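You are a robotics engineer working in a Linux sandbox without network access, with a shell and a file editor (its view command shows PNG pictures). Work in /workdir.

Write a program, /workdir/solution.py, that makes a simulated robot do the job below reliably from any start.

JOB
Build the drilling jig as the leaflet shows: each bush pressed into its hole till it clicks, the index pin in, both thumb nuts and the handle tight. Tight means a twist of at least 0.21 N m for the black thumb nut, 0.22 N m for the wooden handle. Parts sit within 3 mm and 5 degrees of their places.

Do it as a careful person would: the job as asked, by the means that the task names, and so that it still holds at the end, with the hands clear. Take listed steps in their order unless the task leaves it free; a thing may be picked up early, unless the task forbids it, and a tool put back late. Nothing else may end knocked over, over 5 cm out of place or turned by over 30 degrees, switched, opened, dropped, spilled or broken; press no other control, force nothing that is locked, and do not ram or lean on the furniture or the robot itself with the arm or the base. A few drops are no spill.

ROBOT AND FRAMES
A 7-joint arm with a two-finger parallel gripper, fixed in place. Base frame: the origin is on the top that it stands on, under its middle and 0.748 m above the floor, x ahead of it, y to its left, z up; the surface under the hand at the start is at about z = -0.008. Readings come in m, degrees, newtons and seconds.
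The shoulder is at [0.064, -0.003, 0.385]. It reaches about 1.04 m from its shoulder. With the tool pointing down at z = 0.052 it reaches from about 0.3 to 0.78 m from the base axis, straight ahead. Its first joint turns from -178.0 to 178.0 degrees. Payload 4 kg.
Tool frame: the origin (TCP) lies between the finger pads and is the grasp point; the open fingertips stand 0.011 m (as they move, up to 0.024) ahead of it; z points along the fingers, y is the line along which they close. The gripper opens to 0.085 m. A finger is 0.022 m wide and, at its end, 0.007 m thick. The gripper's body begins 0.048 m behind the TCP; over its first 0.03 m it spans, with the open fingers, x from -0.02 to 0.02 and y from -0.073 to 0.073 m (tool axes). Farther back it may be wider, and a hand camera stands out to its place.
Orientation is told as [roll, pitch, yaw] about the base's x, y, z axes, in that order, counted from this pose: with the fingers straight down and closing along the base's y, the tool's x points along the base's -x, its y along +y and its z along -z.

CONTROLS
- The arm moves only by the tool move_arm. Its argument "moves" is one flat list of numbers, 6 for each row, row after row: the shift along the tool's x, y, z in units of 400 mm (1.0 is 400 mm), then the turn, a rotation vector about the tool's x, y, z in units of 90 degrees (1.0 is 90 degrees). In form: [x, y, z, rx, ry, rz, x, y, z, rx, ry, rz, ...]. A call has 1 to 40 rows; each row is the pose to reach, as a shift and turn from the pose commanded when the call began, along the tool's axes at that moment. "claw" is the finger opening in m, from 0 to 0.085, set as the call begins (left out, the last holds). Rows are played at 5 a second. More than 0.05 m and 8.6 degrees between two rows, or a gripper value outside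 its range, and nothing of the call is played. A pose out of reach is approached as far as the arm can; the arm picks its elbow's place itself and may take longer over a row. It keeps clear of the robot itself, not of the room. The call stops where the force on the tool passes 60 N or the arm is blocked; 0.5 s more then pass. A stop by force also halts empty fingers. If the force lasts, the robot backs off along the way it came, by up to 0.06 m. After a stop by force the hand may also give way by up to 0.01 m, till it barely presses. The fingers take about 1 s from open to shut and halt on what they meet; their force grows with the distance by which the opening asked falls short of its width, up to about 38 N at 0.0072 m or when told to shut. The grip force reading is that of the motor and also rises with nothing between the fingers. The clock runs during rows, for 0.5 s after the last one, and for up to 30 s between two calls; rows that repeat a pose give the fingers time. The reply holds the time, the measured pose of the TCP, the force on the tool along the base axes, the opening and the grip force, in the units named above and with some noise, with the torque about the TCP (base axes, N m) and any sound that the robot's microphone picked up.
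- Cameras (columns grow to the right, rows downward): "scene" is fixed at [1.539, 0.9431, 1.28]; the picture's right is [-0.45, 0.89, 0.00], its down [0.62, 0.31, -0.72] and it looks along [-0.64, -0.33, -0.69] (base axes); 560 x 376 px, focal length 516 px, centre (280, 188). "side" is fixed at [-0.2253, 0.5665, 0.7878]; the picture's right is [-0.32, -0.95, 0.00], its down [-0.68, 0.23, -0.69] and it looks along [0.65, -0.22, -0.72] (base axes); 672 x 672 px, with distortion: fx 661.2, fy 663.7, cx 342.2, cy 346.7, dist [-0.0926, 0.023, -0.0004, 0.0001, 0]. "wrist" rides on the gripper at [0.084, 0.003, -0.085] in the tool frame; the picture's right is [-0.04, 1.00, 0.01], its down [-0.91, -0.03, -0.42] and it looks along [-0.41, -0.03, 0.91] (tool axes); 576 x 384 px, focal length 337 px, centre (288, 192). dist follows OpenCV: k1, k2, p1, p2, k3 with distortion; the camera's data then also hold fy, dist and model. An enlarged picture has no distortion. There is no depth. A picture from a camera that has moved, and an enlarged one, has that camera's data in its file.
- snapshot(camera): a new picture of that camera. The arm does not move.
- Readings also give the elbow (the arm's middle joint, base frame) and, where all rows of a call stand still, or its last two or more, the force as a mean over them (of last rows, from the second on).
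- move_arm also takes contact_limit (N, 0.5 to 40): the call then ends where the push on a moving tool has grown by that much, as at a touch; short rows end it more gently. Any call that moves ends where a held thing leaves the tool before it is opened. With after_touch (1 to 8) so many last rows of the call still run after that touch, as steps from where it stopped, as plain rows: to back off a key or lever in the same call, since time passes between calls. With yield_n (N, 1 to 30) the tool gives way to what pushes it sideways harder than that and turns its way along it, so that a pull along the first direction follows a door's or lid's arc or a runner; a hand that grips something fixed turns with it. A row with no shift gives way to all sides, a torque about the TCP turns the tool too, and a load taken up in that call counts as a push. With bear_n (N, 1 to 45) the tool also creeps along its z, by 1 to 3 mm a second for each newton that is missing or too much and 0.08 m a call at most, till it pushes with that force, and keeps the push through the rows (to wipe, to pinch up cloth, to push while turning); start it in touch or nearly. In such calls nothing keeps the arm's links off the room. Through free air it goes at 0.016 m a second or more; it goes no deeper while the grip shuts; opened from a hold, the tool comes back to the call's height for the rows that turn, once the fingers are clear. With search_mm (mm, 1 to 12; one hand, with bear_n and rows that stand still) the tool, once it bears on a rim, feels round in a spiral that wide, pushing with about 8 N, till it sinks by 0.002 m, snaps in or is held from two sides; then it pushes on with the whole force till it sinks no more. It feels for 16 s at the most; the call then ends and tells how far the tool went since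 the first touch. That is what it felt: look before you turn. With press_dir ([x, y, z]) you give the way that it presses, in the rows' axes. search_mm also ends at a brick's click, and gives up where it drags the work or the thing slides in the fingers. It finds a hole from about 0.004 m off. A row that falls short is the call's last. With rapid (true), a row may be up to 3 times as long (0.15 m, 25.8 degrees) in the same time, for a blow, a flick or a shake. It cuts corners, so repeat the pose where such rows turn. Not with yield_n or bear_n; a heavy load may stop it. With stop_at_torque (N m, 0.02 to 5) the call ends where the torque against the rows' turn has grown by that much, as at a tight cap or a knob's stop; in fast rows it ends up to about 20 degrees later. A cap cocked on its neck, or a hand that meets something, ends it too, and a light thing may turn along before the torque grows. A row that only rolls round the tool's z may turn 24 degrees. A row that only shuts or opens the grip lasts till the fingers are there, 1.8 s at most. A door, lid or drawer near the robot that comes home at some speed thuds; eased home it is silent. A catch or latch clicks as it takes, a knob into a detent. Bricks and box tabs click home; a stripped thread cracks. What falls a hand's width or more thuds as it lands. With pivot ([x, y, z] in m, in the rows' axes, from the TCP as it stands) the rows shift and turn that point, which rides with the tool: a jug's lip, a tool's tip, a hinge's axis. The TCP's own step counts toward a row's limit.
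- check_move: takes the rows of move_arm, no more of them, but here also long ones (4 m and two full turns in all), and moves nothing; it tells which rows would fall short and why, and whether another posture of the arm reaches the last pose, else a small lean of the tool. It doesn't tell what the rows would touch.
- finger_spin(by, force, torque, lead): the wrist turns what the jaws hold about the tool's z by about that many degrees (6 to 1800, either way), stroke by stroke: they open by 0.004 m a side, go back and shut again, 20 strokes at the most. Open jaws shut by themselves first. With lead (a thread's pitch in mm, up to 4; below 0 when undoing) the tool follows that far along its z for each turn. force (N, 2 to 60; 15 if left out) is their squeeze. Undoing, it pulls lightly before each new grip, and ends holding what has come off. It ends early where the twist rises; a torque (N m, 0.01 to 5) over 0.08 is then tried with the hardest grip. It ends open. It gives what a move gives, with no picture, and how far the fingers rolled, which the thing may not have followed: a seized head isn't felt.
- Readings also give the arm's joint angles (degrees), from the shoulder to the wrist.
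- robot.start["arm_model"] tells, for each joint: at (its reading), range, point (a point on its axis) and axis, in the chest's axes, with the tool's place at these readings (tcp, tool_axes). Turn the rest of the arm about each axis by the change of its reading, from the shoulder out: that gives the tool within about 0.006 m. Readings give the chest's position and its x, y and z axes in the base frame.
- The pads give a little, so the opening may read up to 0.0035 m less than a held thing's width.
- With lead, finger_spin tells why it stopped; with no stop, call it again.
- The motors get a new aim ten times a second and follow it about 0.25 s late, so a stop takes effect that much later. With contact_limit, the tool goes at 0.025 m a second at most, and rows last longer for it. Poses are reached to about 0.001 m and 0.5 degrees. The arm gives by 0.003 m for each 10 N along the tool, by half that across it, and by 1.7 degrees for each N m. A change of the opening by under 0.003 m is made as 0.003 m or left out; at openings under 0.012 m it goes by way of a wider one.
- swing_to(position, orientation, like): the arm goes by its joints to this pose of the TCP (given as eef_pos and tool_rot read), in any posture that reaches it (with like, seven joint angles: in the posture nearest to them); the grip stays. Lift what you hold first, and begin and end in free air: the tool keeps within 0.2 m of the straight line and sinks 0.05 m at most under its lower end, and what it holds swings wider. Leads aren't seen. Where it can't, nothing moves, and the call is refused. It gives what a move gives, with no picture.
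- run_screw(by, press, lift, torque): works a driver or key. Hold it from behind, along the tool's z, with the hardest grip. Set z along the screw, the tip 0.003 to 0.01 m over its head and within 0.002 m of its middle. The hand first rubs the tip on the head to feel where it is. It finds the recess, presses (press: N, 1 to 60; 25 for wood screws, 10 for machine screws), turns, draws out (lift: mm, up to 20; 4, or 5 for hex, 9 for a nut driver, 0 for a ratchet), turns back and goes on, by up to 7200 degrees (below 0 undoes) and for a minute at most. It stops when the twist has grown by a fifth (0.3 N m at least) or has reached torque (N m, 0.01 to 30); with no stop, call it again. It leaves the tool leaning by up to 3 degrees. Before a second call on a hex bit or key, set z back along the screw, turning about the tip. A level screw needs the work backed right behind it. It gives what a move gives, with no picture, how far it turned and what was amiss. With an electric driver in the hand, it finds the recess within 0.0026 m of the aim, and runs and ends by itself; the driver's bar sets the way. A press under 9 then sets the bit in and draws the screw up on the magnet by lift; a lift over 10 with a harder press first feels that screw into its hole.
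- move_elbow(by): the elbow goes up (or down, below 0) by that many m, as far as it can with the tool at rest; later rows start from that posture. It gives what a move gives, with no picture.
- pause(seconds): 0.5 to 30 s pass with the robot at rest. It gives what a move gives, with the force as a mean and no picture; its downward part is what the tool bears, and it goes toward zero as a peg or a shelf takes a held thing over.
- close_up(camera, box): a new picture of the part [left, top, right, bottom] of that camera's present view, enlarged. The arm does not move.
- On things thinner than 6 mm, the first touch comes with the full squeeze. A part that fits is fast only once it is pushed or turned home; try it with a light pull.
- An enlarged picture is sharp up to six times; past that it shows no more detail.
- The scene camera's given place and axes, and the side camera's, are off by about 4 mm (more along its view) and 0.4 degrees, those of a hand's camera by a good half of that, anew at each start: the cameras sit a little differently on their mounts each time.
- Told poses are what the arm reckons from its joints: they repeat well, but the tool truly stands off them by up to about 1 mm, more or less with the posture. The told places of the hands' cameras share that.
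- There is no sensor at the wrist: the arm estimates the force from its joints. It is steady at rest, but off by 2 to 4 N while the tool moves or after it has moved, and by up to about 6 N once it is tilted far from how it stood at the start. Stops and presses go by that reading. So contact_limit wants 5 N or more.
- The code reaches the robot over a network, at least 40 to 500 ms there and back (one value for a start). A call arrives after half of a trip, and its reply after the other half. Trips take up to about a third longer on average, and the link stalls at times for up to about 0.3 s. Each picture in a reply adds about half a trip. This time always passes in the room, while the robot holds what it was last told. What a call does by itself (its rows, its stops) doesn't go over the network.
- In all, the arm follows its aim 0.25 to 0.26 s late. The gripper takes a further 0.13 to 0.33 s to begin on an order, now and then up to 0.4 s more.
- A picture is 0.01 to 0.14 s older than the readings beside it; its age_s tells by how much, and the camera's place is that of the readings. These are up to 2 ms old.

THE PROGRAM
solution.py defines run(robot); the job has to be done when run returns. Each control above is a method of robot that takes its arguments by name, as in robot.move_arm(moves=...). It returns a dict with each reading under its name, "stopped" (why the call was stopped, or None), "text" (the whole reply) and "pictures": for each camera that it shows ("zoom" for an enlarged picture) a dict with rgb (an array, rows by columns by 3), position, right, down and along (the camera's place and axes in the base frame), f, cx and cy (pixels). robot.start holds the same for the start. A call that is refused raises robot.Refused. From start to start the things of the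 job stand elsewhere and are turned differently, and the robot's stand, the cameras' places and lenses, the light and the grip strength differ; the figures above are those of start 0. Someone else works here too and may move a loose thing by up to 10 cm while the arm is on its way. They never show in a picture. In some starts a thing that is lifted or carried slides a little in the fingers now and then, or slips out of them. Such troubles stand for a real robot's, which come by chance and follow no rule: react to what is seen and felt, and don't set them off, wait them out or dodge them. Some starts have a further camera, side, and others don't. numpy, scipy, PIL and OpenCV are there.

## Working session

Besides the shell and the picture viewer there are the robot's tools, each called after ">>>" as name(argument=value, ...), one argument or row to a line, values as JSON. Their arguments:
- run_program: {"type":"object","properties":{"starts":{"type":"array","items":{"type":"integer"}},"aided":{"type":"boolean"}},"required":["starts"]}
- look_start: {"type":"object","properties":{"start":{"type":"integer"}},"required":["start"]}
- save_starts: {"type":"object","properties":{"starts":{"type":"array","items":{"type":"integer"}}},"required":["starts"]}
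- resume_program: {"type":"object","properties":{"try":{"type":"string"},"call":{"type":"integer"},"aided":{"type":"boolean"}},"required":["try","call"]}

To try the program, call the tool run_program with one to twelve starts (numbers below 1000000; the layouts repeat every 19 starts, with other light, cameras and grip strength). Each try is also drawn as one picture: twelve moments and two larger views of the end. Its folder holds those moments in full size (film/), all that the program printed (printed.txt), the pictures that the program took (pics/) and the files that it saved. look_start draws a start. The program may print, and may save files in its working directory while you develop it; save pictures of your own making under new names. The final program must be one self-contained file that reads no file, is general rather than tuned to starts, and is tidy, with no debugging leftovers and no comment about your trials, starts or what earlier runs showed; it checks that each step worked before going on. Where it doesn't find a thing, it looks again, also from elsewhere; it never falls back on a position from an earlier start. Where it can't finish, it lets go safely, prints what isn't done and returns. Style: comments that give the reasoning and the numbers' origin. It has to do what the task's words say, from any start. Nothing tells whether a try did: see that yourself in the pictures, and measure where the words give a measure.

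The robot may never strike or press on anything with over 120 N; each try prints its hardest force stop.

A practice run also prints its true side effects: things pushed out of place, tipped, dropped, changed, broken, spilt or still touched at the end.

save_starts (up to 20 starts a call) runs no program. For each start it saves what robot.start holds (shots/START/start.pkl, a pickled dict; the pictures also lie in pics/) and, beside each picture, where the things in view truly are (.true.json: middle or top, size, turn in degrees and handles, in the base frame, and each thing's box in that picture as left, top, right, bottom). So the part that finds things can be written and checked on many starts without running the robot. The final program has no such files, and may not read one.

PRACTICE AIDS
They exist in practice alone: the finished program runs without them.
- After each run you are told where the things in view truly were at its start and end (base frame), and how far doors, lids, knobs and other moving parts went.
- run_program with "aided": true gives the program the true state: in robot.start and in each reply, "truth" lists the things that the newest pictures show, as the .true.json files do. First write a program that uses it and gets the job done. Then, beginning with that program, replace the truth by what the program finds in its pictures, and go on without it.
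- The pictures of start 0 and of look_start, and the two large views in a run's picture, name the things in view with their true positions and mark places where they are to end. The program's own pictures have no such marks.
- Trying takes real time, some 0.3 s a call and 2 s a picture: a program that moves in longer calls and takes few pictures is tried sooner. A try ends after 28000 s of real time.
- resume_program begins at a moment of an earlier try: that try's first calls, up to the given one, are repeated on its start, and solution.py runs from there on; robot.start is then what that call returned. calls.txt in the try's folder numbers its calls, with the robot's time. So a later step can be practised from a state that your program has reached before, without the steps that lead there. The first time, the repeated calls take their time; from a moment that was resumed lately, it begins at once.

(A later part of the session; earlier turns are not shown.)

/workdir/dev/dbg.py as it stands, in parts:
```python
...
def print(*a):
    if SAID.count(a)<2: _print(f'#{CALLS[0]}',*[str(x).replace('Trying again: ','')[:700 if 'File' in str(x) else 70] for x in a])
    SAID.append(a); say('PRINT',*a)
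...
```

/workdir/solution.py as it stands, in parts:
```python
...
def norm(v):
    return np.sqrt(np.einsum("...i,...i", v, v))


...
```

>>> run_program(
  starts=[407,408,409,410,411,412,413,414,415,416,417,430],
  aided=false,
)

```text
start 407: the program ran to its end; ended at 1942 s after 711 calls; force stops 0; side effects: none; picture: runs/029_start407/film.png
truly, at the start (base frame, m): jig plate middle [0.595, 0.111, 0.026], turned -58.0 degrees; red index pin middle [0.674, -0.055, 0.015], turned 145.0 degrees; beech fence middle [0.346, 0.033, 0.004], turned 43.0 degrees; aluminium spacer middle [0.918, 0.147, -0.001], turned -101.0 degrees; aluminium spacer middle [0.606, 0.3, -0.001], turned -99.0 degrees; gold drill bush middle [0.511, -0.094, 0.004], turned 111.0 degrees; gold drill bush middle [0.442, 0.05, 0.004], turned -25.0 degrees; silver drill bush middle [0.276, -0.173, 0.004], turned 86.0 degrees; silver drill bush middle [0.637, -0.084, 0.004], turned -139.0 degrees; silver drill bush middle [0.327, -0.199, 0.004], turned 142.0 degrees; silver drill bush middle [0.555, -0.025, 0.004], turned 57.0 degrees; gold drill bush middle [0.462, -0.168, 0.004], turned -158.0 degrees; black thumb nut middle [0.707, 0.244, 0.004], turned -47.0 degrees; black thumb nut middle [0.745, 0.305, 0.004], turned 22.0 degrees; wooden handle middle [0.767, 0.406, 0.012], turned -124.0 degrees; drilled block middle [0.41, -0.079, 0.006], turned 64.0 degrees
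truly, at the end (base frame, m): jig plate middle [0.594, 0.111, 0.026], turned -58.0 degrees; red index pin middle [0.505, 0.187, 0.021], turned 135.0 degrees; beech fence middle [0.625, 0.129, 0.028], turned -57.0 degrees; aluminium spacer middle [0.669, 0.057, 0.041], turned -179.0 degrees; aluminium spacer middle [0.58, 0.202, 0.041], turned -81.0 degrees; gold drill bush middle [0.624, -0.003, 0.017], turned 64.0 degrees; gold drill bush middle [0.522, 0.16, 0.017], turned -90.0 degrees; silver drill bush middle [0.556, 0.106, 0.017], turned -71.0 degrees; silver drill bush middle [0.59, 0.052, 0.017], turned -112.0 degrees; silver drill bush middle [0.573, 0.079, 0.017], turned -69.0 degrees; silver drill bush middle [0.607, 0.025, 0.017], turned 104.0 degrees; gold drill bush middle [0.539, 0.133, 0.017], turned -42.0 degrees; black thumb nut middle [0.579, 0.202, 0.054], turned -45.0 degrees; black thumb nut middle [0.669, 0.058, 0.054], turned -3.0 degrees; wooden handle middle [0.624, 0.13, 0.068], turned -109.0 degrees; leaflet middle [0.414, 0.325, 0.127], turned 36.0 degrees
The jig is built.

start 408: the program ran to its end; ended at 1863 s after 853 calls; force stops 0; side effects: none; picture: runs/029_start408/film.png
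truly, at the start (base frame, m): jig plate middle [0.639, 0.067, 0.024], turned 161.0 degrees; red index pin middle [0.506, -0.087, 0.013], turned 40.0 degrees; beech fence middle [0.505, 0.325, 0.002], turned 45.0 degrees; aluminium spacer middle [0.636, 0.36, -0.003], turned 146.0 degrees; aluminium spacer middle [0.616, 0.312, -0.003], turned 156.0 degrees; gold drill bush middle [0.393, 0.158, 0.002], turned -28.0 degrees; gold drill bush middle [0.368, -0.259, 0.002], turned -35.0 degrees; silver drill bush middle [0.249, -0.113, 0.002], turned -98.0 degrees; silver drill bush middle [0.36, 0.109, 0.002], turned 75.0 degrees; silver drill bush middle [0.474, 0.218, 0.002], turned -64.0 degrees; silver drill bush middle [0.332, 0.042, 0.002], turned -40.0 degrees; gold drill bush middle [0.325, 0.14, 0.002], turned 8.0 degrees; black thumb nut middle [0.76, 0.257, 0.002], turned -57.0 degrees; black thumb nut middle [0.791, 0.214, 0.002], turned -129.0 degrees; wooden handle middle [0.705, 0.324, 0.011], turned 174.0 degrees; drilled block middle [0.389, -0.067, 0.004], turned 36.0 degrees
truly, at the end (base frame, m): jig plate middle [0.638, 0.067, 0.024], turned 161.0 degrees; red index pin middle [0.755, 0.064, 0.019], turned 54.0 degrees; beech fence middle [0.628, 0.033, 0.026], turned -18.0 degrees; aluminium spacer middle [0.547, 0.061, 0.039], turned 141.0 degrees; aluminium spacer middle [0.708, 0.006, 0.039], turned -148.0 degrees; gold drill bush middle [0.695, 0.085, 0.016], turned 104.0 degrees; gold drill bush middle [0.544, 0.136, 0.016], turned 97.0 degrees; silver drill bush middle [0.604, 0.116, 0.016], turned -139.0 degrees; silver drill bush middle [0.665, 0.095, 0.016], turned 106.0 degrees; silver drill bush middle [0.635, 0.105, 0.016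], turned 105.0 degrees; silver drill bush middle [0.574, 0.126, 0.016], turned -44.0 degrees; gold drill bush middle [0.725, 0.075, 0.016], turned 119.0 degrees; black thumb nut middle [0.708, 0.007, 0.052], turned -102.0 degrees; black thumb nut middle [0.547, 0.061, 0.052], turned -160.0 degrees; wooden handle middle [0.627, 0.034, 0.066], turned 52.0 degrees; drilled block middle [0.389, -0.067, 0.004], turned 36.0 degrees
The jig is built.

start 409: the program ran to its end; ended at 1945 s after 727 calls; force stops 0; side effects: none; picture: runs/029_start409/film.png
truly, at the start (base frame, m): jig plate middle [0.512, 0.155, 0.027], turned 45.0 degrees; red index pin middle [0.456, -0.152, 0.016], turned -67.0 degrees; beech fence middle [0.427, 0.242, 0.005], turned -125.0 degrees; aluminium spacer middle [0.687, 0.189, 0.0], turned 32.0 degrees; aluminium spacer middle [0.703, 0.285, 0.0], turned -66.0 degrees; gold drill bush middle [0.321, 0.119, 0.005], turned -119.0 degrees; gold drill bush middle [0.556, 0.044, 0.005], turned -72.0 degrees; silver drill bush middle [0.397, -0.19, 0.005], turned -77.0 degrees; silver drill bush middle [0.5, -0.012, 0.005], turned -160.0 degrees; silver drill bush middle [0.529, -0.104, 0.005], turned -33.0 degrees; silver drill bush middle [0.155, -0.007, 0.005], turned 105.0 degrees; gold drill bush middle [0.289, 0.015, 0.005], turned 105.0 degrees; black thumb nut middle [0.662, 0.093, 0.005], turned -83.0 degrees; black thumb nut middle [0.691, 0.336, 0.005], turned 169.0 degrees; wooden handle middle [0.586, 0.348, 0.014], turned 49.0 degrees; drilled block middle [0.362, -0.09, 0.007], turned 51.0 degrees
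truly, at the end (base frame, m): jig plate middle [0.511, 0.155, 0.027], turned 45.0 degrees; red index pin middle [0.457, 0.052, 0.022], turned -35.0 degrees; beech fence middle [0.487, 0.18, 0.029], turned -135.0 degrees; aluminium spacer middle [0.427, 0.12, 0.042], turned -43.0 degrees; aluminium spacer middle [0.546, 0.241, 0.042], turned -52.0 degrees; gold drill bush middle [0.615, 0.21, 0.018], turned -134.0 degrees; gold drill bush middle [0.48, 0.074, 0.018], turned -45.0 degrees; silver drill bush middle [0.548, 0.142, 0.018], turned 120.0 degrees; silver drill bush middle [0.57, 0.165, 0.018], turned 75.0 degrees; silver drill bush middle [0.593, 0.187, 0.018], turned -143.0 degrees; silver drill bush middle [0.525, 0.119, 0.018], turned 95.0 degrees; gold drill bush middle [0.502, 0.097, 0.018], turned 88.0 degrees; black thumb nut middle [0.427, 0.12, 0.055], turned -77.0 degrees; black thumb nut middle [0.547, 0.24, 0.055], turned 159.0 degrees; wooden handle middle [0.487, 0.18, 0.069], turned 77.0 degrees; leaflet middle [0.316, 0.348, 0.129], turned 46.0 degrees
The jig is built.

start 410: the program ran to its end; ended at 2033 s after 785 calls; force stops 0; side effects: none; picture: runs/029_start410/film.png
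truly, at the start (base frame, m): jig plate middle [0.138, -0.556, 0.03], turned 126.0 degrees; red index pin middle [-0.131, -0.365, 0.019], turned 149.0 degrees; beech fence middle [0.268, -0.339, 0.008], turned -38.0 degrees; aluminium spacer middle [0.222, -0.404, 0.003], turned -27.0 degrees; aluminium spacer middle [0.358, -0.652, 0.003], turned 59.0 degrees; gold drill bush middle [-0.081, -0.555, 0.008], turned -119.0 degrees; gold drill bush middle [0.058, -0.255, 0.008], turned -56.0 degrees; silver drill bush middle [0.096, -0.186, 0.008], turned -161.0 degrees; silver drill bush middle [-0.024, -0.163, 0.008], turned 11.0 degrees; silver drill bush middle [0.138, -0.312, 0.008], turned 166.0 degrees; silver drill bush middle [-0.134, -0.263, 0.008], turned 178.0 degrees; gold drill bush middle [0.044, -0.155, 0.008], turned -20.0 degrees; black thumb nut middle [0.455, -0.523, 0.008], turned -72.0 degrees; black thumb nut middle [0.533, -0.604, 0.008], turned -124.0 degrees; wooden handle middle [0.28, -0.437, 0.017], turned -42.0 degrees; leaflet middle [0.329, -0.183, 0.132], turned -40.0 degrees
truly, at the end (base frame, m): jig plate middle [0.138, -0.556, 0.03], turned 126.0 degrees; red index pin middle [0.232, -0.627, 0.025], turned -173.0 degrees; beech fence middle [0.109, -0.576, 0.032], turned -54.0 degrees; aluminium spacer middle [0.159, -0.646, 0.045], turned -62.0 degrees; aluminium spacer middle [0.06, -0.507, 0.045], turned -9.0 degrees; gold drill bush middle [0.101, -0.445, 0.021], turned -160.0 degrees; gold drill bush middle [0.194, -0.574, 0.021], turned -119.0 degrees; silver drill bush middle [0.175, -0.548, 0.021], turned -163.0 degrees; silver drill bush middle [0.119, -0.471, 0.021], turned -27.0 degrees; silver drill bush middle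 [0.157, -0.522, 0.021], turned -160.0 degrees; silver drill bush middle [0.138, -0.496, 0.021], turned -162.0 degrees; gold drill bush middle [0.213, -0.6, 0.021], turned 25.0 degrees; black thumb nut middle [0.159, -0.645, 0.058], turned -120.0 degrees; black thumb nut middle [0.06, -0.507, 0.058], turned -176.0 degrees; wooden handle middle [0.109, -0.576, 0.072], turned -30.0 degrees; drilled block middle [-0.004, -0.317, 0.01], turned -39.0 degrees
Trying again: the fingers did not get hold of the silver bush.
Trying again: the silver bush is not where it was.
The jig is built.

start 411: the program ran to its end; ended at 1714 s after 758 calls; force stops 0; side effects: none; picture: runs/029_start411/film.png
truly, at the start (base frame, m): jig plate middle [0.714, 0.16, 0.03], turned -39.0 degrees; red index pin middle [0.621, 0.062, 0.019], turned 41.0 degrees; beech fence middle [0.43, 0.264, 0.008], turned 55.0 degrees; aluminium spacer middle [0.544, 0.37, 0.003], turned -62.0 degrees; aluminium spacer middle [0.91, 0.333, 0.003], turned 3.0 degrees; gold drill bush middle [0.294, -0.049, 0.008], turned 33.0 degrees; gold drill bush middle [0.5, -0.132, 0.008], turned -69.0 degrees; silver drill bush middle [0.271, 0.05, 0.008], turned -2.0 degrees; silver drill bush middle [0.316, 0.079, 0.008], turned -156.0 degrees; silver drill bush middle [0.528, 0.064, 0.008], turned 142.0 degrees; silver drill bush middle [0.56, -0.108, 0.008], turned -23.0 degrees; gold drill bush middle [0.42, 0.146, 0.008], turned -112.0 degrees; black thumb nut middle [0.52, 0.172, 0.008], turned 69.0 degrees; black thumb nut middle [0.703, 0.383, 0.008], turned -132.0 degrees; wooden handle middle [0.824, 0.358, 0.017], turned 14.0 degrees; drilled block middle [0.456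, -0.033, 0.01], turned 50.0 degrees
truly, at the end (base frame, m): jig plate middle [0.682, 0.144, 0.03], turned -56.0 degrees; red index pin middle [0.59, 0.217, 0.025], turned 66.0 degrees; beech fence middle [0.709, 0.164, 0.032], turned -56.0 degrees; aluminium spacer middle [0.662, 0.234, 0.045], turned -108.0 degrees; aluminium spacer middle [0.758, 0.094, 0.045], turned -17.0 degrees; gold drill bush middle [0.626, 0.164, 0.022], turned -103.0 degrees; gold drill bush middle [0.716, 0.032, 0.022], turned -149.0 degrees; silver drill bush middle [0.662, 0.111, 0.022], turned 100.0 degrees; silver drill bush middle [0.644, 0.138, 0.022], turned -92.0 degrees; silver drill bush middle [0.68, 0.085, 0.022], turned -109.0 degrees; silver drill bush middle [0.698, 0.058, 0.022], turned 106.0 degrees; gold drill bush middle [0.608, 0.191, 0.022], turned -96.0 degrees; black thumb nut middle [0.758, 0.094, 0.058], turned 47.0 degrees; black thumb nut middle [0.663, 0.234, 0.058], turned -162.0 degrees; wooden handle middle [0.71, 0.164, 0.072], turned -101.0 degrees; drilled block middle [0.456, -0.033, 0.01], turned 50.0 degrees
The jig is built.

start 412: the program ran to its end; ended at 1980 s after 745 calls; force stops 0; side effects: none; picture: runs/029_start412/film.png
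truly, at the start (base frame, m): jig plate middle [0.471, 0.161, 0.026], turned 44.0 degrees; red index pin middle [0.376, -0.122, 0.015], turned -38.0 degrees; beech fence middle [0.388, 0.231, 0.004], turned -133.0 degrees; aluminium spacer middle [0.645, 0.082, -0.001], turned -38.0 degrees; aluminium spacer middle [0.805, 0.271, -0.001], turned -17.0 degrees; gold drill bush middle [0.156, -0.101, 0.004], turned -172.0 degrees; gold drill bush middle [0.527, 0.007, 0.004], turned -30.0 degrees; silver drill bush middle [0.189, 0.021, 0.004], turned -175.0 degrees; silver drill bush middle [0.41, -0.13, 0.004], turned -134.0 degrees; silver drill bush middle [0.573, -0.031, 0.004], turned -161.0 degrees; silver drill bush middle [0.303, 0.03, 0.004], turned 91.0 degrees; gold drill bush middle [0.223, -0.197, 0.004], turned -140.0 degrees; black thumb nut middle [0.687, 0.385, 0.004], turned 60.0 degrees; black thumb nut middle [0.589, 0.079, 0.004], turned -148.0 degrees; wooden handle middle [0.727, 0.267, 0.013], turned -33.0 degrees; drilled block middle [0.324, -0.07, 0.006], turned 46.0 degrees
truly, at the end (base frame, m): jig plate middle [0.471, 0.161, 0.026], turned 44.0 degrees; red index pin middle [0.415, 0.059, 0.021], turned 9.0 degrees; beech fence middle [0.447, 0.187, 0.028], turned -136.0 degrees; aluminium spacer middle [0.509, 0.246, 0.041], turned 8.0 degrees; aluminium spacer middle [0.386, 0.127, 0.041], turned 52.0 degrees; gold drill bush middle [0.576, 0.214, 0.017], turned -48.0 degrees; gold drill bush middle [0.438, 0.081, 0.017], turned -50.0 degrees; silver drill bush middle [0.484, 0.125, 0.017], turned 58.0 degrees; silver drill bush middle [0.53, 0.17, 0.017], turned -51.0 degrees; silver drill bush middle [0.507, 0.147, 0.017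], turned 61.0 degrees; silver drill bush middle [0.553, 0.192, 0.017], turned 93.0 degrees; gold drill bush middle [0.461, 0.103, 0.017], turned -31.0 degrees; black thumb nut middle [0.386, 0.127, 0.054], turned 86.0 degrees; black thumb nut middle [0.508, 0.246, 0.054], turned -131.0 degrees; wooden handle middle [0.447, 0.186, 0.068], turned -7.0 degrees; leaflet middle [0.312, 0.36, 0.128], turned 49.0 degrees
Trying again: the silver bush is not where it was.
The jig is built.

start 413: the program ran to its end; ended at 2179 s after 852 calls; force stops 0; side effects: none; picture: runs/029_start413/film.png
truly, at the start (base frame, m): jig plate middle [0.478, 0.218, 0.029], turned 177.0 degrees; red index pin middle [0.648, 0.159, 0.018], turned 11.0 degrees; beech fence middle [0.452, 0.082, 0.007], turned -167.0 degrees; aluminium spacer middle [0.489, 0.352, 0.002], turned -86.0 degrees; aluminium spacer middle [0.065, 0.245, 0.002], turned 30.0 degrees; gold drill bush middle [0.752, 0.117, 0.007], turned -104.0 degrees; gold drill bush middle [0.707, 0.072, 0.007], turned -138.0 degrees; silver drill bush middle [0.721, 0.364, 0.007], turned -137.0 degrees; silver drill bush middle [0.631, 0.06, 0.007], turned 80.0 degrees; silver drill bush middle [0.74, 0.033, 0.007], turned 4.0 degrees; silver drill bush middle [0.451, 0.389, 0.007], turned 159.0 degrees; gold drill bush middle [0.545, 0.328, 0.007], turned -168.0 degrees; black thumb nut middle [0.574, 0.38, 0.007], turned 72.0 degrees; black thumb nut middle [0.247, 0.304, 0.007], turned 146.0 degrees; wooden handle middle [0.218, 0.07, 0.016], turned -147.0 degrees; leaflet middle [0.498, -0.074, 0.13], turned -176.0 degrees
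truly, at the end (base frame, m): jig plate middle [0.478, 0.218, 0.029], turned 177.0 degrees; red index pin middle [0.592, 0.246, 0.024], turned 28.0 degrees; beech fence middle [0.475, 0.182, 0.031], turned 177.0 degrees; aluminium spacer middle [0.56, 0.177, 0.044], turned -149.0 degrees; aluminium spacer middle [0.391, 0.187, 0.044], turned -26.0 degrees; gold drill bush middle [0.56, 0.248, 0.02], turned 118.0 degrees; gold drill bush middle [0.368, 0.259, 0.02], turned 31.0 degrees; silver drill bush middle [0.432, 0.255, 0.02], turned 128.0 degrees; silver drill bush middle [0.464, 0.254, 0.02], turned 120.0 degrees; silver drill bush middle [0.496, 0.252, 0.02], turned 145.0 degrees; silver drill bush middle [0.4, 0.257, 0.02], turned 13.0 degrees; gold drill bush middle [0.528, 0.25, 0.02], turned 120.0 degrees; black thumb nut middle [0.391, 0.188, 0.057], turned 54.0 degrees; black thumb nut middle [0.56, 0.178, 0.057], turned 94.0 degrees; wooden handle middle [0.476, 0.183, 0.071], turned -41.0 degrees; leaflet middle [0.498, -0.074, 0.13], turned -176.0 degrees
Trying again: the gold bush is not where it was.
The jig is built.

start 414: the program ran to its end; ended at 1892 s after 828 calls; force stops 0; side effects: none; picture: runs/029_start414/film.png
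truly, at the start (base frame, m): jig plate middle [0.432, -0.132, 0.026], turned 27.0 degrees; red index pin middle [0.32, 0.042, 0.015], turned 119.0 degrees; beech fence middle [0.595, -0.016, 0.004], turned -49.0 degrees; aluminium spacer middle [0.718, -0.172, -0.001], turned -17.0 degrees; aluminium spacer middle [0.611, -0.157, -0.001], turned -166.0 degrees; gold drill bush middle [0.171, -0.103, 0.004], turned -64.0 degrees; gold drill bush middle [0.348, 0.276, 0.004], turned -177.0 degrees; silver drill bush middle [0.163, 0.085, 0.004], turned 101.0 degrees; silver drill bush middle [0.356, 0.194, 0.004], turned 61.0 degrees; silver drill bush middle [0.395, 0.234, 0.004], turned 51.0 degrees; silver drill bush middle [0.251, -0.079, 0.004], turned 28.0 degrees; gold drill bush middle [0.37, 0.0, 0.004], turned -60.0 degrees; black thumb nut middle [0.459, -0.309, 0.004], turned -104.0 degrees; black thumb nut middle [0.527, -0.221, 0.004], turned -55.0 degrees; wooden handle middle [0.614, -0.285, 0.013], turned -71.0 degrees; leaflet middle [0.668, 0.138, 0.127], turned -50.0 degrees
truly, at the end (base frame, m): jig plate middle [0.432, -0.132, 0.026], turned 27.0 degrees; red index pin middle [0.348, -0.213, 0.021], turned 91.0 degrees; beech fence middle [0.417, -0.101, 0.028], turned -154.0 degrees; aluminium spacer middle [0.34, -0.139, 0.041], turned -41.0 degrees; aluminium spacer middle [0.493, -0.063, 0.041], turned -131.0 degrees; gold drill bush middle [0.548, -0.113, 0.017], turned -78.0 degrees; gold drill bush middle [0.376, -0.199, 0.017], turned -121.0 degrees; silver drill bush middle [0.519, -0.127, 0.017], turned -164.0 degrees; silver drill bush middle [0.434, -0.17, 0.017], turned 51.0 degrees; silver drill bush middle [0.462, -0.156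, 0.017], turned 20.0 degrees; silver drill bush middle [0.491, -0.142, 0.017], turned 75.0 degrees; gold drill bush middle [0.405, -0.185, 0.017], turned -137.0 degrees; black thumb nut middle [0.492, -0.063, 0.054], turned -83.0 degrees; black thumb nut middle [0.34, -0.139, 0.054], turned -70.0 degrees; wooden handle middle [0.416, -0.101, 0.068], turned 12.0 degrees; leaflet middle [0.668, 0.138, 0.127], turned -50.0 degrees
Trying again: the fence is not where it was.
The jig is built.

start 415: the program ran to its end; ended at 1858 s after 745 calls; force stops 0; side effects: none; picture: runs/029_start415/film.png
truly, at the start (base frame, m): jig plate middle [0.06, -0.567, 0.025], turned 41.0 degrees; red index pin middle [-0.153, -0.383, 0.014], turned 112.0 degrees; beech fence middle [0.19, -0.383, 0.003], turned -40.0 degrees; aluminium spacer middle [0.282, -0.545, -0.002], turned 67.0 degrees; aluminium spacer middle [0.296, -0.397, -0.002], turned 126.0 degrees; gold drill bush middle [0.07, -0.222, 0.003], turned 21.0 degrees; gold drill bush middle [0.023, -0.391, 0.003], turned -124.0 degrees; silver drill bush middle [-0.18, -0.209, 0.003], turned 164.0 degrees; silver drill bush middle [-0.087, -0.499, 0.003], turned 117.0 degrees; silver drill bush middle [0.013, -0.261, 0.003], turned 118.0 degrees; silver drill bush middle [-0.018, -0.442, 0.003], turned 69.0 degrees; gold drill bush middle [-0.016, -0.211, 0.003], turned -77.0 degrees; black thumb nut middle [0.362, -0.484, 0.003], turned -87.0 degrees; black thumb nut middle [0.413, -0.77, 0.003], turned 52.0 degrees; wooden handle middle [0.408, -0.582, 0.012], turned 56.0 degrees; leaflet middle [0.332, -0.227, 0.126], turned -40.0 degrees
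truly, at the end (base frame, m): jig plate middle [0.06, -0.567, 0.025], turned 41.0 degrees; red index pin middle [-0.002, -0.666, 0.02], turned 129.0 degrees; beech fence middle [0.037, -0.54, 0.027], turned -139.0 degrees; aluminium spacer middle [-0.028, -0.596, 0.04], turned 17.0 degrees; aluminium spacer middle [0.102, -0.484, 0.04], turned 72.0 degrees; gold drill bush middle [0.022, -0.645, 0.016], turned 148.0 degrees; gold drill bush middle [0.047, -0.625, 0.016], turned 0.0 degrees; silver drill bush middle [0.095, -0.583, 0.016], turned -154.0 degrees; silver drill bush middle [0.144, -0.541, 0.016], turned 36.0 degrees; silver drill bush middle [0.071, -0.604, 0.016], turned 117.0 degrees; silver drill bush middle [0.12, -0.562, 0.016], turned -3.0 degrees; gold drill bush middle [0.168, -0.52, 0.016], turned 166.0 degrees; black thumb nut middle [-0.027, -0.596, 0.053], turned -132.0 degrees; black thumb nut middle [0.102, -0.485, 0.053], turned 130.0 degrees; wooden handle middle [0.038, -0.54, 0.067], turned 170.0 degrees; drilled block middle [-0.066, -0.311, 0.005], turned -40.0 degrees
Trying again: the fingers did not get hold of the gold bush.
Trying again: the gold bush is not where it was.
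Trying again: the handle is not seen where it was in the fingers.
Trying again: the handle slipped out of the fingers.
The jig is built.

start 416: the program ran to its end; ended at 1869 s after 731 calls; force stops 0; side effects: none; picture: runs/029_start416/film.png
truly, at the start (base frame, m): jig plate middle [0.511, 0.24, 0.031], turned -14.0 degrees; red index pin middle [0.199, 0.394, 0.02], turned 79.0 degrees; beech fence middle [0.438, 0.369, 0.009], turned 168.0 degrees; aluminium spacer middle [0.805, 0.314, 0.004], turned -86.0 degrees; aluminium spacer middle [0.594, 0.433, 0.004], turned -39.0 degrees; gold drill bush middle [0.399, 0.057, 0.009], turned 21.0 degrees; gold drill bush middle [0.313, 0.168, 0.009], turned 96.0 degrees; silver drill bush middle [0.338, 0.281, 0.009], turned -96.0 degrees; silver drill bush middle [0.234, 0.013, 0.009], turned 79.0 degrees; silver drill bush middle [0.12, 0.4, 0.009], turned -21.0 degrees; silver drill bush middle [0.252, 0.34, 0.009], turned -44.0 degrees; gold drill bush middle [0.323, 0.23, 0.009], turned 168.0 degrees; black thumb nut middle [0.653, 0.02, 0.009], turned 171.0 degrees; black thumb nut middle [0.564, 0.105, 0.009], turned -13.0 degrees; wooden handle middle [0.757, 0.155, 0.018], turned 116.0 degrees; leaflet middle [0.358, 0.543, 0.132], turned -2.0 degrees
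truly, at the end (base frame, m): jig plate middle [0.511, 0.241, 0.031], turned -14.0 degrees; red index pin middle [0.394, 0.234, 0.026], turned 52.0 degrees; beech fence middle [0.52, 0.274, 0.033], turned 166.0 degrees; aluminium spacer middle [0.602, 0.253, 0.046], turned 9.0 degrees; aluminium spacer middle [0.437, 0.296, 0.046], turned -37.0 degrees; gold drill bush middle [0.611, 0.179, 0.022], turned -78.0 degrees; gold drill bush middle [0.425, 0.227, 0.022], turned 107.0 degrees; silver drill bush middle [0.487, 0.211, 0.022], turned -74.0 degrees; silver drill bush middle [0.58, 0.187, 0.022], turned -16.0 degrees; silver drill bush middle [0.518, 0.203, 0.022], turned -43.0 degrees; silver drill bush middle [0.549, 0.195, 0.022], turned 177.0 degrees; gold drill bush middle [0.456, 0.219, 0.022], turned -45.0 degrees; black thumb nut middle [0.602, 0.254, 0.059], turned -170.0 degrees; black thumb nut middle [0.438, 0.296, 0.059], turned 11.0 degrees; wooden handle middle [0.52, 0.275, 0.073], turned 82.0 degrees; leaflet middle [0.358, 0.543, 0.132], turned -2.0 degrees
The jig is built.

start 417: the program ran to its end; ended at 2008 s after 843 calls; force stops 0; side effects: none; picture: runs/029_start417/film.png
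truly, at the start (base frame, m): jig plate middle [0.551, 0.151, 0.026], turned 43.0 degrees; red index pin middle [0.44, 0.029, 0.015], turned -148.0 degrees; beech fence middle [0.47, 0.254, 0.004], turned -144.0 degrees; aluminium spacer middle [0.575, -0.054, -0.001], turned -100.0 degrees; aluminium spacer middle [0.66, 0.467, -0.001], turned 19.0 degrees; gold drill bush middle [0.51, -0.017, 0.004], turned -110.0 degrees; gold drill bush middle [0.678, 0.11, 0.004], turned -172.0 degrees; silver drill bush middle [0.399, -0.21, 0.004], turned -138.0 degrees; silver drill bush middle [0.529, -0.131, 0.004], turned 148.0 degrees; silver drill bush middle [0.597, -0.185, 0.004], turned 171.0 degrees; silver drill bush middle [0.239, -0.052, 0.004], turned 73.0 degrees; gold drill bush middle [0.309, 0.088, 0.004], turned -11.0 degrees; black thumb nut middle [0.666, 0.278, 0.004], turned 134.0 degrees; black thumb nut middle [0.705, 0.412, 0.004], turned -22.0 degrees; wooden handle middle [0.74, 0.326, 0.013], turned 17.0 degrees; drilled block middle [0.356, -0.086, 0.042], turned -23.0 degrees
truly, at the end (base frame, m): jig plate middle [0.551, 0.152, 0.026], turned 43.0 degrees; red index pin middle [0.493, 0.05, 0.021], turned -147.0 degrees; beech fence middle [0.527, 0.178, 0.028], turned -137.0 degrees; aluminium spacer middle [0.589, 0.236, 0.041], turned -125.0 degrees; aluminium spacer middle [0.464, 0.12, 0.041], turned 31.0 degrees; gold drill bush middle [0.54, 0.093, 0.017], turned 77.0 degrees; gold drill bush middle [0.657, 0.202, 0.017], turned -79.0 degrees; silver drill bush middle [0.587, 0.137, 0.017], turned 129.0 degrees; silver drill bush middle [0.563, 0.115, 0.017], turned -137.0 degrees; silver drill bush middle [0.633, 0.18, 0.017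], turned -164.0 degrees; silver drill bush middle [0.61, 0.159, 0.017], turned -113.0 degrees; gold drill bush middle [0.516, 0.071, 0.017], turned -65.0 degrees; black thumb nut middle [0.465, 0.119, 0.054], turned 119.0 degrees; black thumb nut middle [0.589, 0.235, 0.054], turned -41.0 degrees; wooden handle middle [0.527, 0.177, 0.068], turned -39.0 degrees; leaflet middle [0.376, 0.362, 0.128], turned 41.0 degrees
Trying again: the silver bush slipped out of the fingers.
Trying again: the silver bush slipped out of the fingers.
The jig is built.

start 430: the program ran to its end; ended at 1949 s after 832 calls; force stops 0; side effects: none; picture: runs/029_start430/film.png
truly, at the start (base frame, m): jig plate middle [0.714, 0.16, 0.03], turned -39.0 degrees; red index pin middle [0.621, 0.062, 0.019], turned 41.0 degrees; beech fence middle [0.43, 0.264, 0.008], turned 55.0 degrees; aluminium spacer middle [0.544, 0.37, 0.003], turned -62.0 degrees; aluminium spacer middle [0.91, 0.333, 0.003], turned 3.0 degrees; gold drill bush middle [0.294, -0.049, 0.008], turned 33.0 degrees; gold drill bush middle [0.5, -0.132, 0.008], turned -69.0 degrees; silver drill bush middle [0.271, 0.05, 0.008], turned -2.0 degrees; silver drill bush middle [0.316, 0.079, 0.008], turned -156.0 degrees; silver drill bush middle [0.528, 0.064, 0.008], turned 142.0 degrees; silver drill bush middle [0.56, -0.108, 0.008], turned -23.0 degrees; gold drill bush middle [0.42, 0.146, 0.008], turned -112.0 degrees; black thumb nut middle [0.52, 0.172, 0.008], turned 69.0 degrees; black thumb nut middle [0.703, 0.383, 0.008], turned -132.0 degrees; wooden handle middle [0.824, 0.358, 0.017], turned 14.0 degrees; drilled block middle [0.456, -0.033, 0.01], turned 50.0 degrees
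truly, at the end (base frame, m): jig plate middle [0.688, 0.136, 0.03], turned -59.0 degrees; red index pin middle [0.602, 0.214, 0.025], turned 29.0 degrees; beech fence middle [0.718, 0.153, 0.032], turned 121.0 degrees; aluminium spacer middle [0.675, 0.226, 0.045], turned -129.0 degrees; aluminium spacer middle [0.762, 0.08, 0.045], turned -23.0 degrees; gold drill bush middle [0.715, 0.021, 0.022], turned 93.0 degrees; gold drill bush middle [0.634, 0.159, 0.022], turned -106.0 degrees; silver drill bush middle [0.666, 0.104, 0.022], turned -146.0 degrees; silver drill bush middle [0.65, 0.131, 0.022], turned -103.0 degrees; silver drill bush middle [0.699, 0.049, 0.022], turned 117.0 degrees; silver drill bush middle [0.683, 0.076, 0.022], turned -133.0 degrees; gold drill bush middle [0.617, 0.187, 0.022], turned -89.0 degrees; black thumb nut middle [0.762, 0.08, 0.058], turned 35.0 degrees; black thumb nut middle [0.675, 0.227, 0.058], turned -142.0 degrees; wooden handle middle [0.718, 0.153, 0.072], turned -79.0 degrees; drilled block middle [0.456, -0.033, 0.01], turned 50.0 degrees
Trying again: the handle slipped out of the fingers.
The jig is built.
```

```bash
cd /workdir && python3 - <<'E'
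import numpy as np, itertools, solution as S
# true end positions in mm: pin, fence, 2 spacers, gold, gold, 4 silver, gold, 2 nuts, handle | z of plate, pin, fence, spacer, bush, nut, handle
D={407:"594 111 -58|505 187 625 129 669 57 580 202 624 -3 522 160 556 106 590 52 573 79 607 25 539 133 579 202 669 58 624 130|26 21 28 41 17 54 68",
408:"638 67 161|755 64 628 33 547 61 708 6 695 85 544 136 604 116 665 95 635 105 574 126 725 75 708 7 547 61 627 34|24 19 26 39 16 52 66",
409:"511 155 45|457 52 487 180 427 120 546 241 615 210 480 74 548 142 570 165 593 187 525 119 502 97 427 120 547 240 487 180|27 22 29 42 18 55 69",
410:"138 -556 126|232 -627 109 -576 159 -646 60 -507 101 -445 194 -574 175 -548 119 -471 157 -522 138 -496 213 -600 159 -645 60 -507 109 -576|30 25 32 45 21 58 72",
411:"682 144 -56|590 217 709 164 662 234 758 94 626 164 716 32 662 111 644 138 680 85 698 58 608 191 758 94 663 234 710 164|30 25 32 45 22 58 72",
412:"471 161 44|415 59 447 187 509 246 386 127 576 214 438 81 484 125 530 170 507 147 553 192 461 103 386 127 508 246 447 186|26 21 28 41 17 54 68",
413:"478 218 177|592 246 475 182 560 177 391 187 560 248 368 259 432 255 464 254 496 252 400 257 528 250 391 188 560 178 476 183|29 24 31 44 20 57 71",
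414:"432 -132 27|348 -213 417 -101 340 -139 493 -63 548 -113 376 -199 519 -127 434 -170 462 -156 491 -142 405 -185 492 -63 340 -139 416 -101|26 21 28 41 17 54 68",
415:"60 -567 41|-2 -666 37 -540 -28 -596 102 -484 22 -645 47 -625 95 -583 144 -541 71 -604 120 -562 168 -520 -27 -596 102 -485 38 -540|25 20 27 40 16 53 67",
416:"511 241 -14|394 234 520 274 602 253 437 296 611 179 425 227 487 211 580 187 518 203 549 195 456 219 602 254 438 296 520 275|31 26 33 46 22 59 73",
417:"551 152 43|493 50 527 178 589 236 464 120 540 93 657 202 587 137 563 115 633 180 610 159 516 71 465 119 589 235 527 177|26 21 28 41 17 54 68",
430:"688 136 -59|602 214 718 153 675 226 762 80 715 21 634 159 666 104 650 131 699 49 683 76 617 187 762 80 675 227 718 153|30 25 32 45 22 58 72"}
H,T=np.array(S.HOLES,float),np.array(S.STUDS,float)
for k,v in D.items():
    a,b,c=(np.array(s.split(),float) for s in v.split('|')); t=np.radians(a[2])
    P=(b.reshape(-1,2)-a[:2])@np.array([[np.cos(t),-np.sin(t)],[np.sin(t),np.cos(t)]])
    order=['?']*8; err=0
    for n,p in zip("PfssGGSSSSGnnh",P):
        d=np.linalg.norm((H if n.isupper() else T)-p,axis=1); err=max(err,d.min())
        if n.isupper(): order[d.argmin()]=n
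    print(k,''.join(order),f'worst sideways {err:.1f} mm, worst height {np.abs(c[1:]-c[0]-[-5,2,15,-9,28,42]).max():.0f} mm')
E
cmp solution.py runs/029_start415/solution.py && echo "solution.py is the tested file"
```

```text
407 PGGSSSSG worst sideways 1.4 mm, worst height 0 mm
408 PGGSSSSG worst sideways 1.7 mm, worst height 1 mm
409 PGGSSSSG worst sideways 1.2 mm, worst height 0 mm
410 PGGSSSSG worst sideways 1.0 mm, worst height 0 mm
411 PGGSSSSG worst sideways 2.1 mm, worst height 1 mm
412 PGGSSSSG worst sideways 1.4 mm, worst height 0 mm
413 PGGSSSSG worst sideways 1.9 mm, worst height 0 mm
414 PGGSSSSG worst sideways 1.4 mm, worst height 0 mm
415 PGGSSSSG worst sideways 1.2 mm, worst height 0 mm
416 PGGSSSSG worst sideways 1.4 mm, worst height 0 mm
417 PGGSSSSG worst sideways 1.0 mm, worst height 0 mm
430 PGGSSSSG worst sideways 1.7 mm, worst height 1 mm
solution.py is the tested file
```

View /workdir/runs/029_start415/film.png

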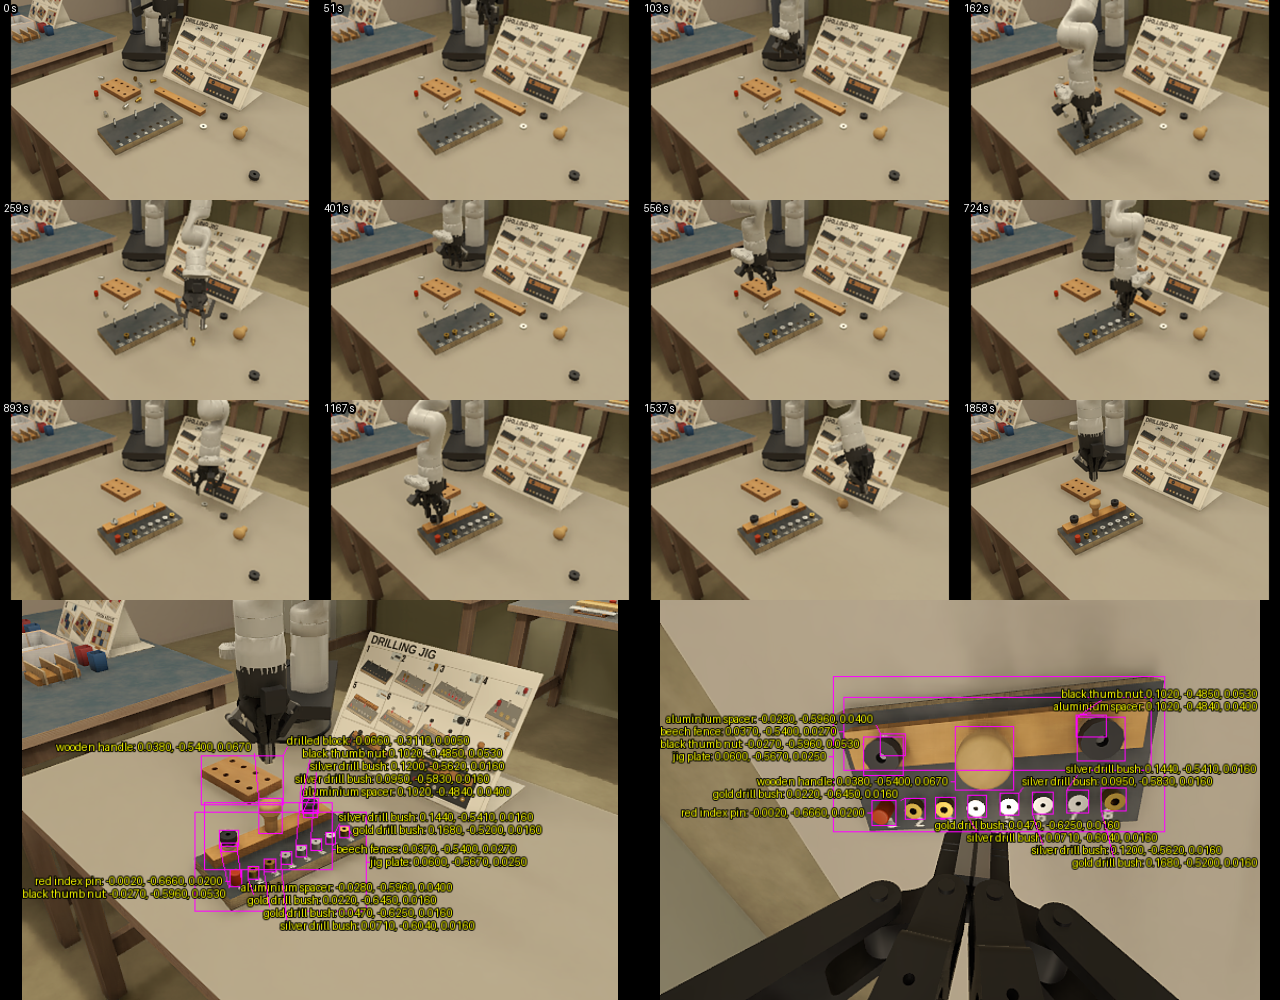

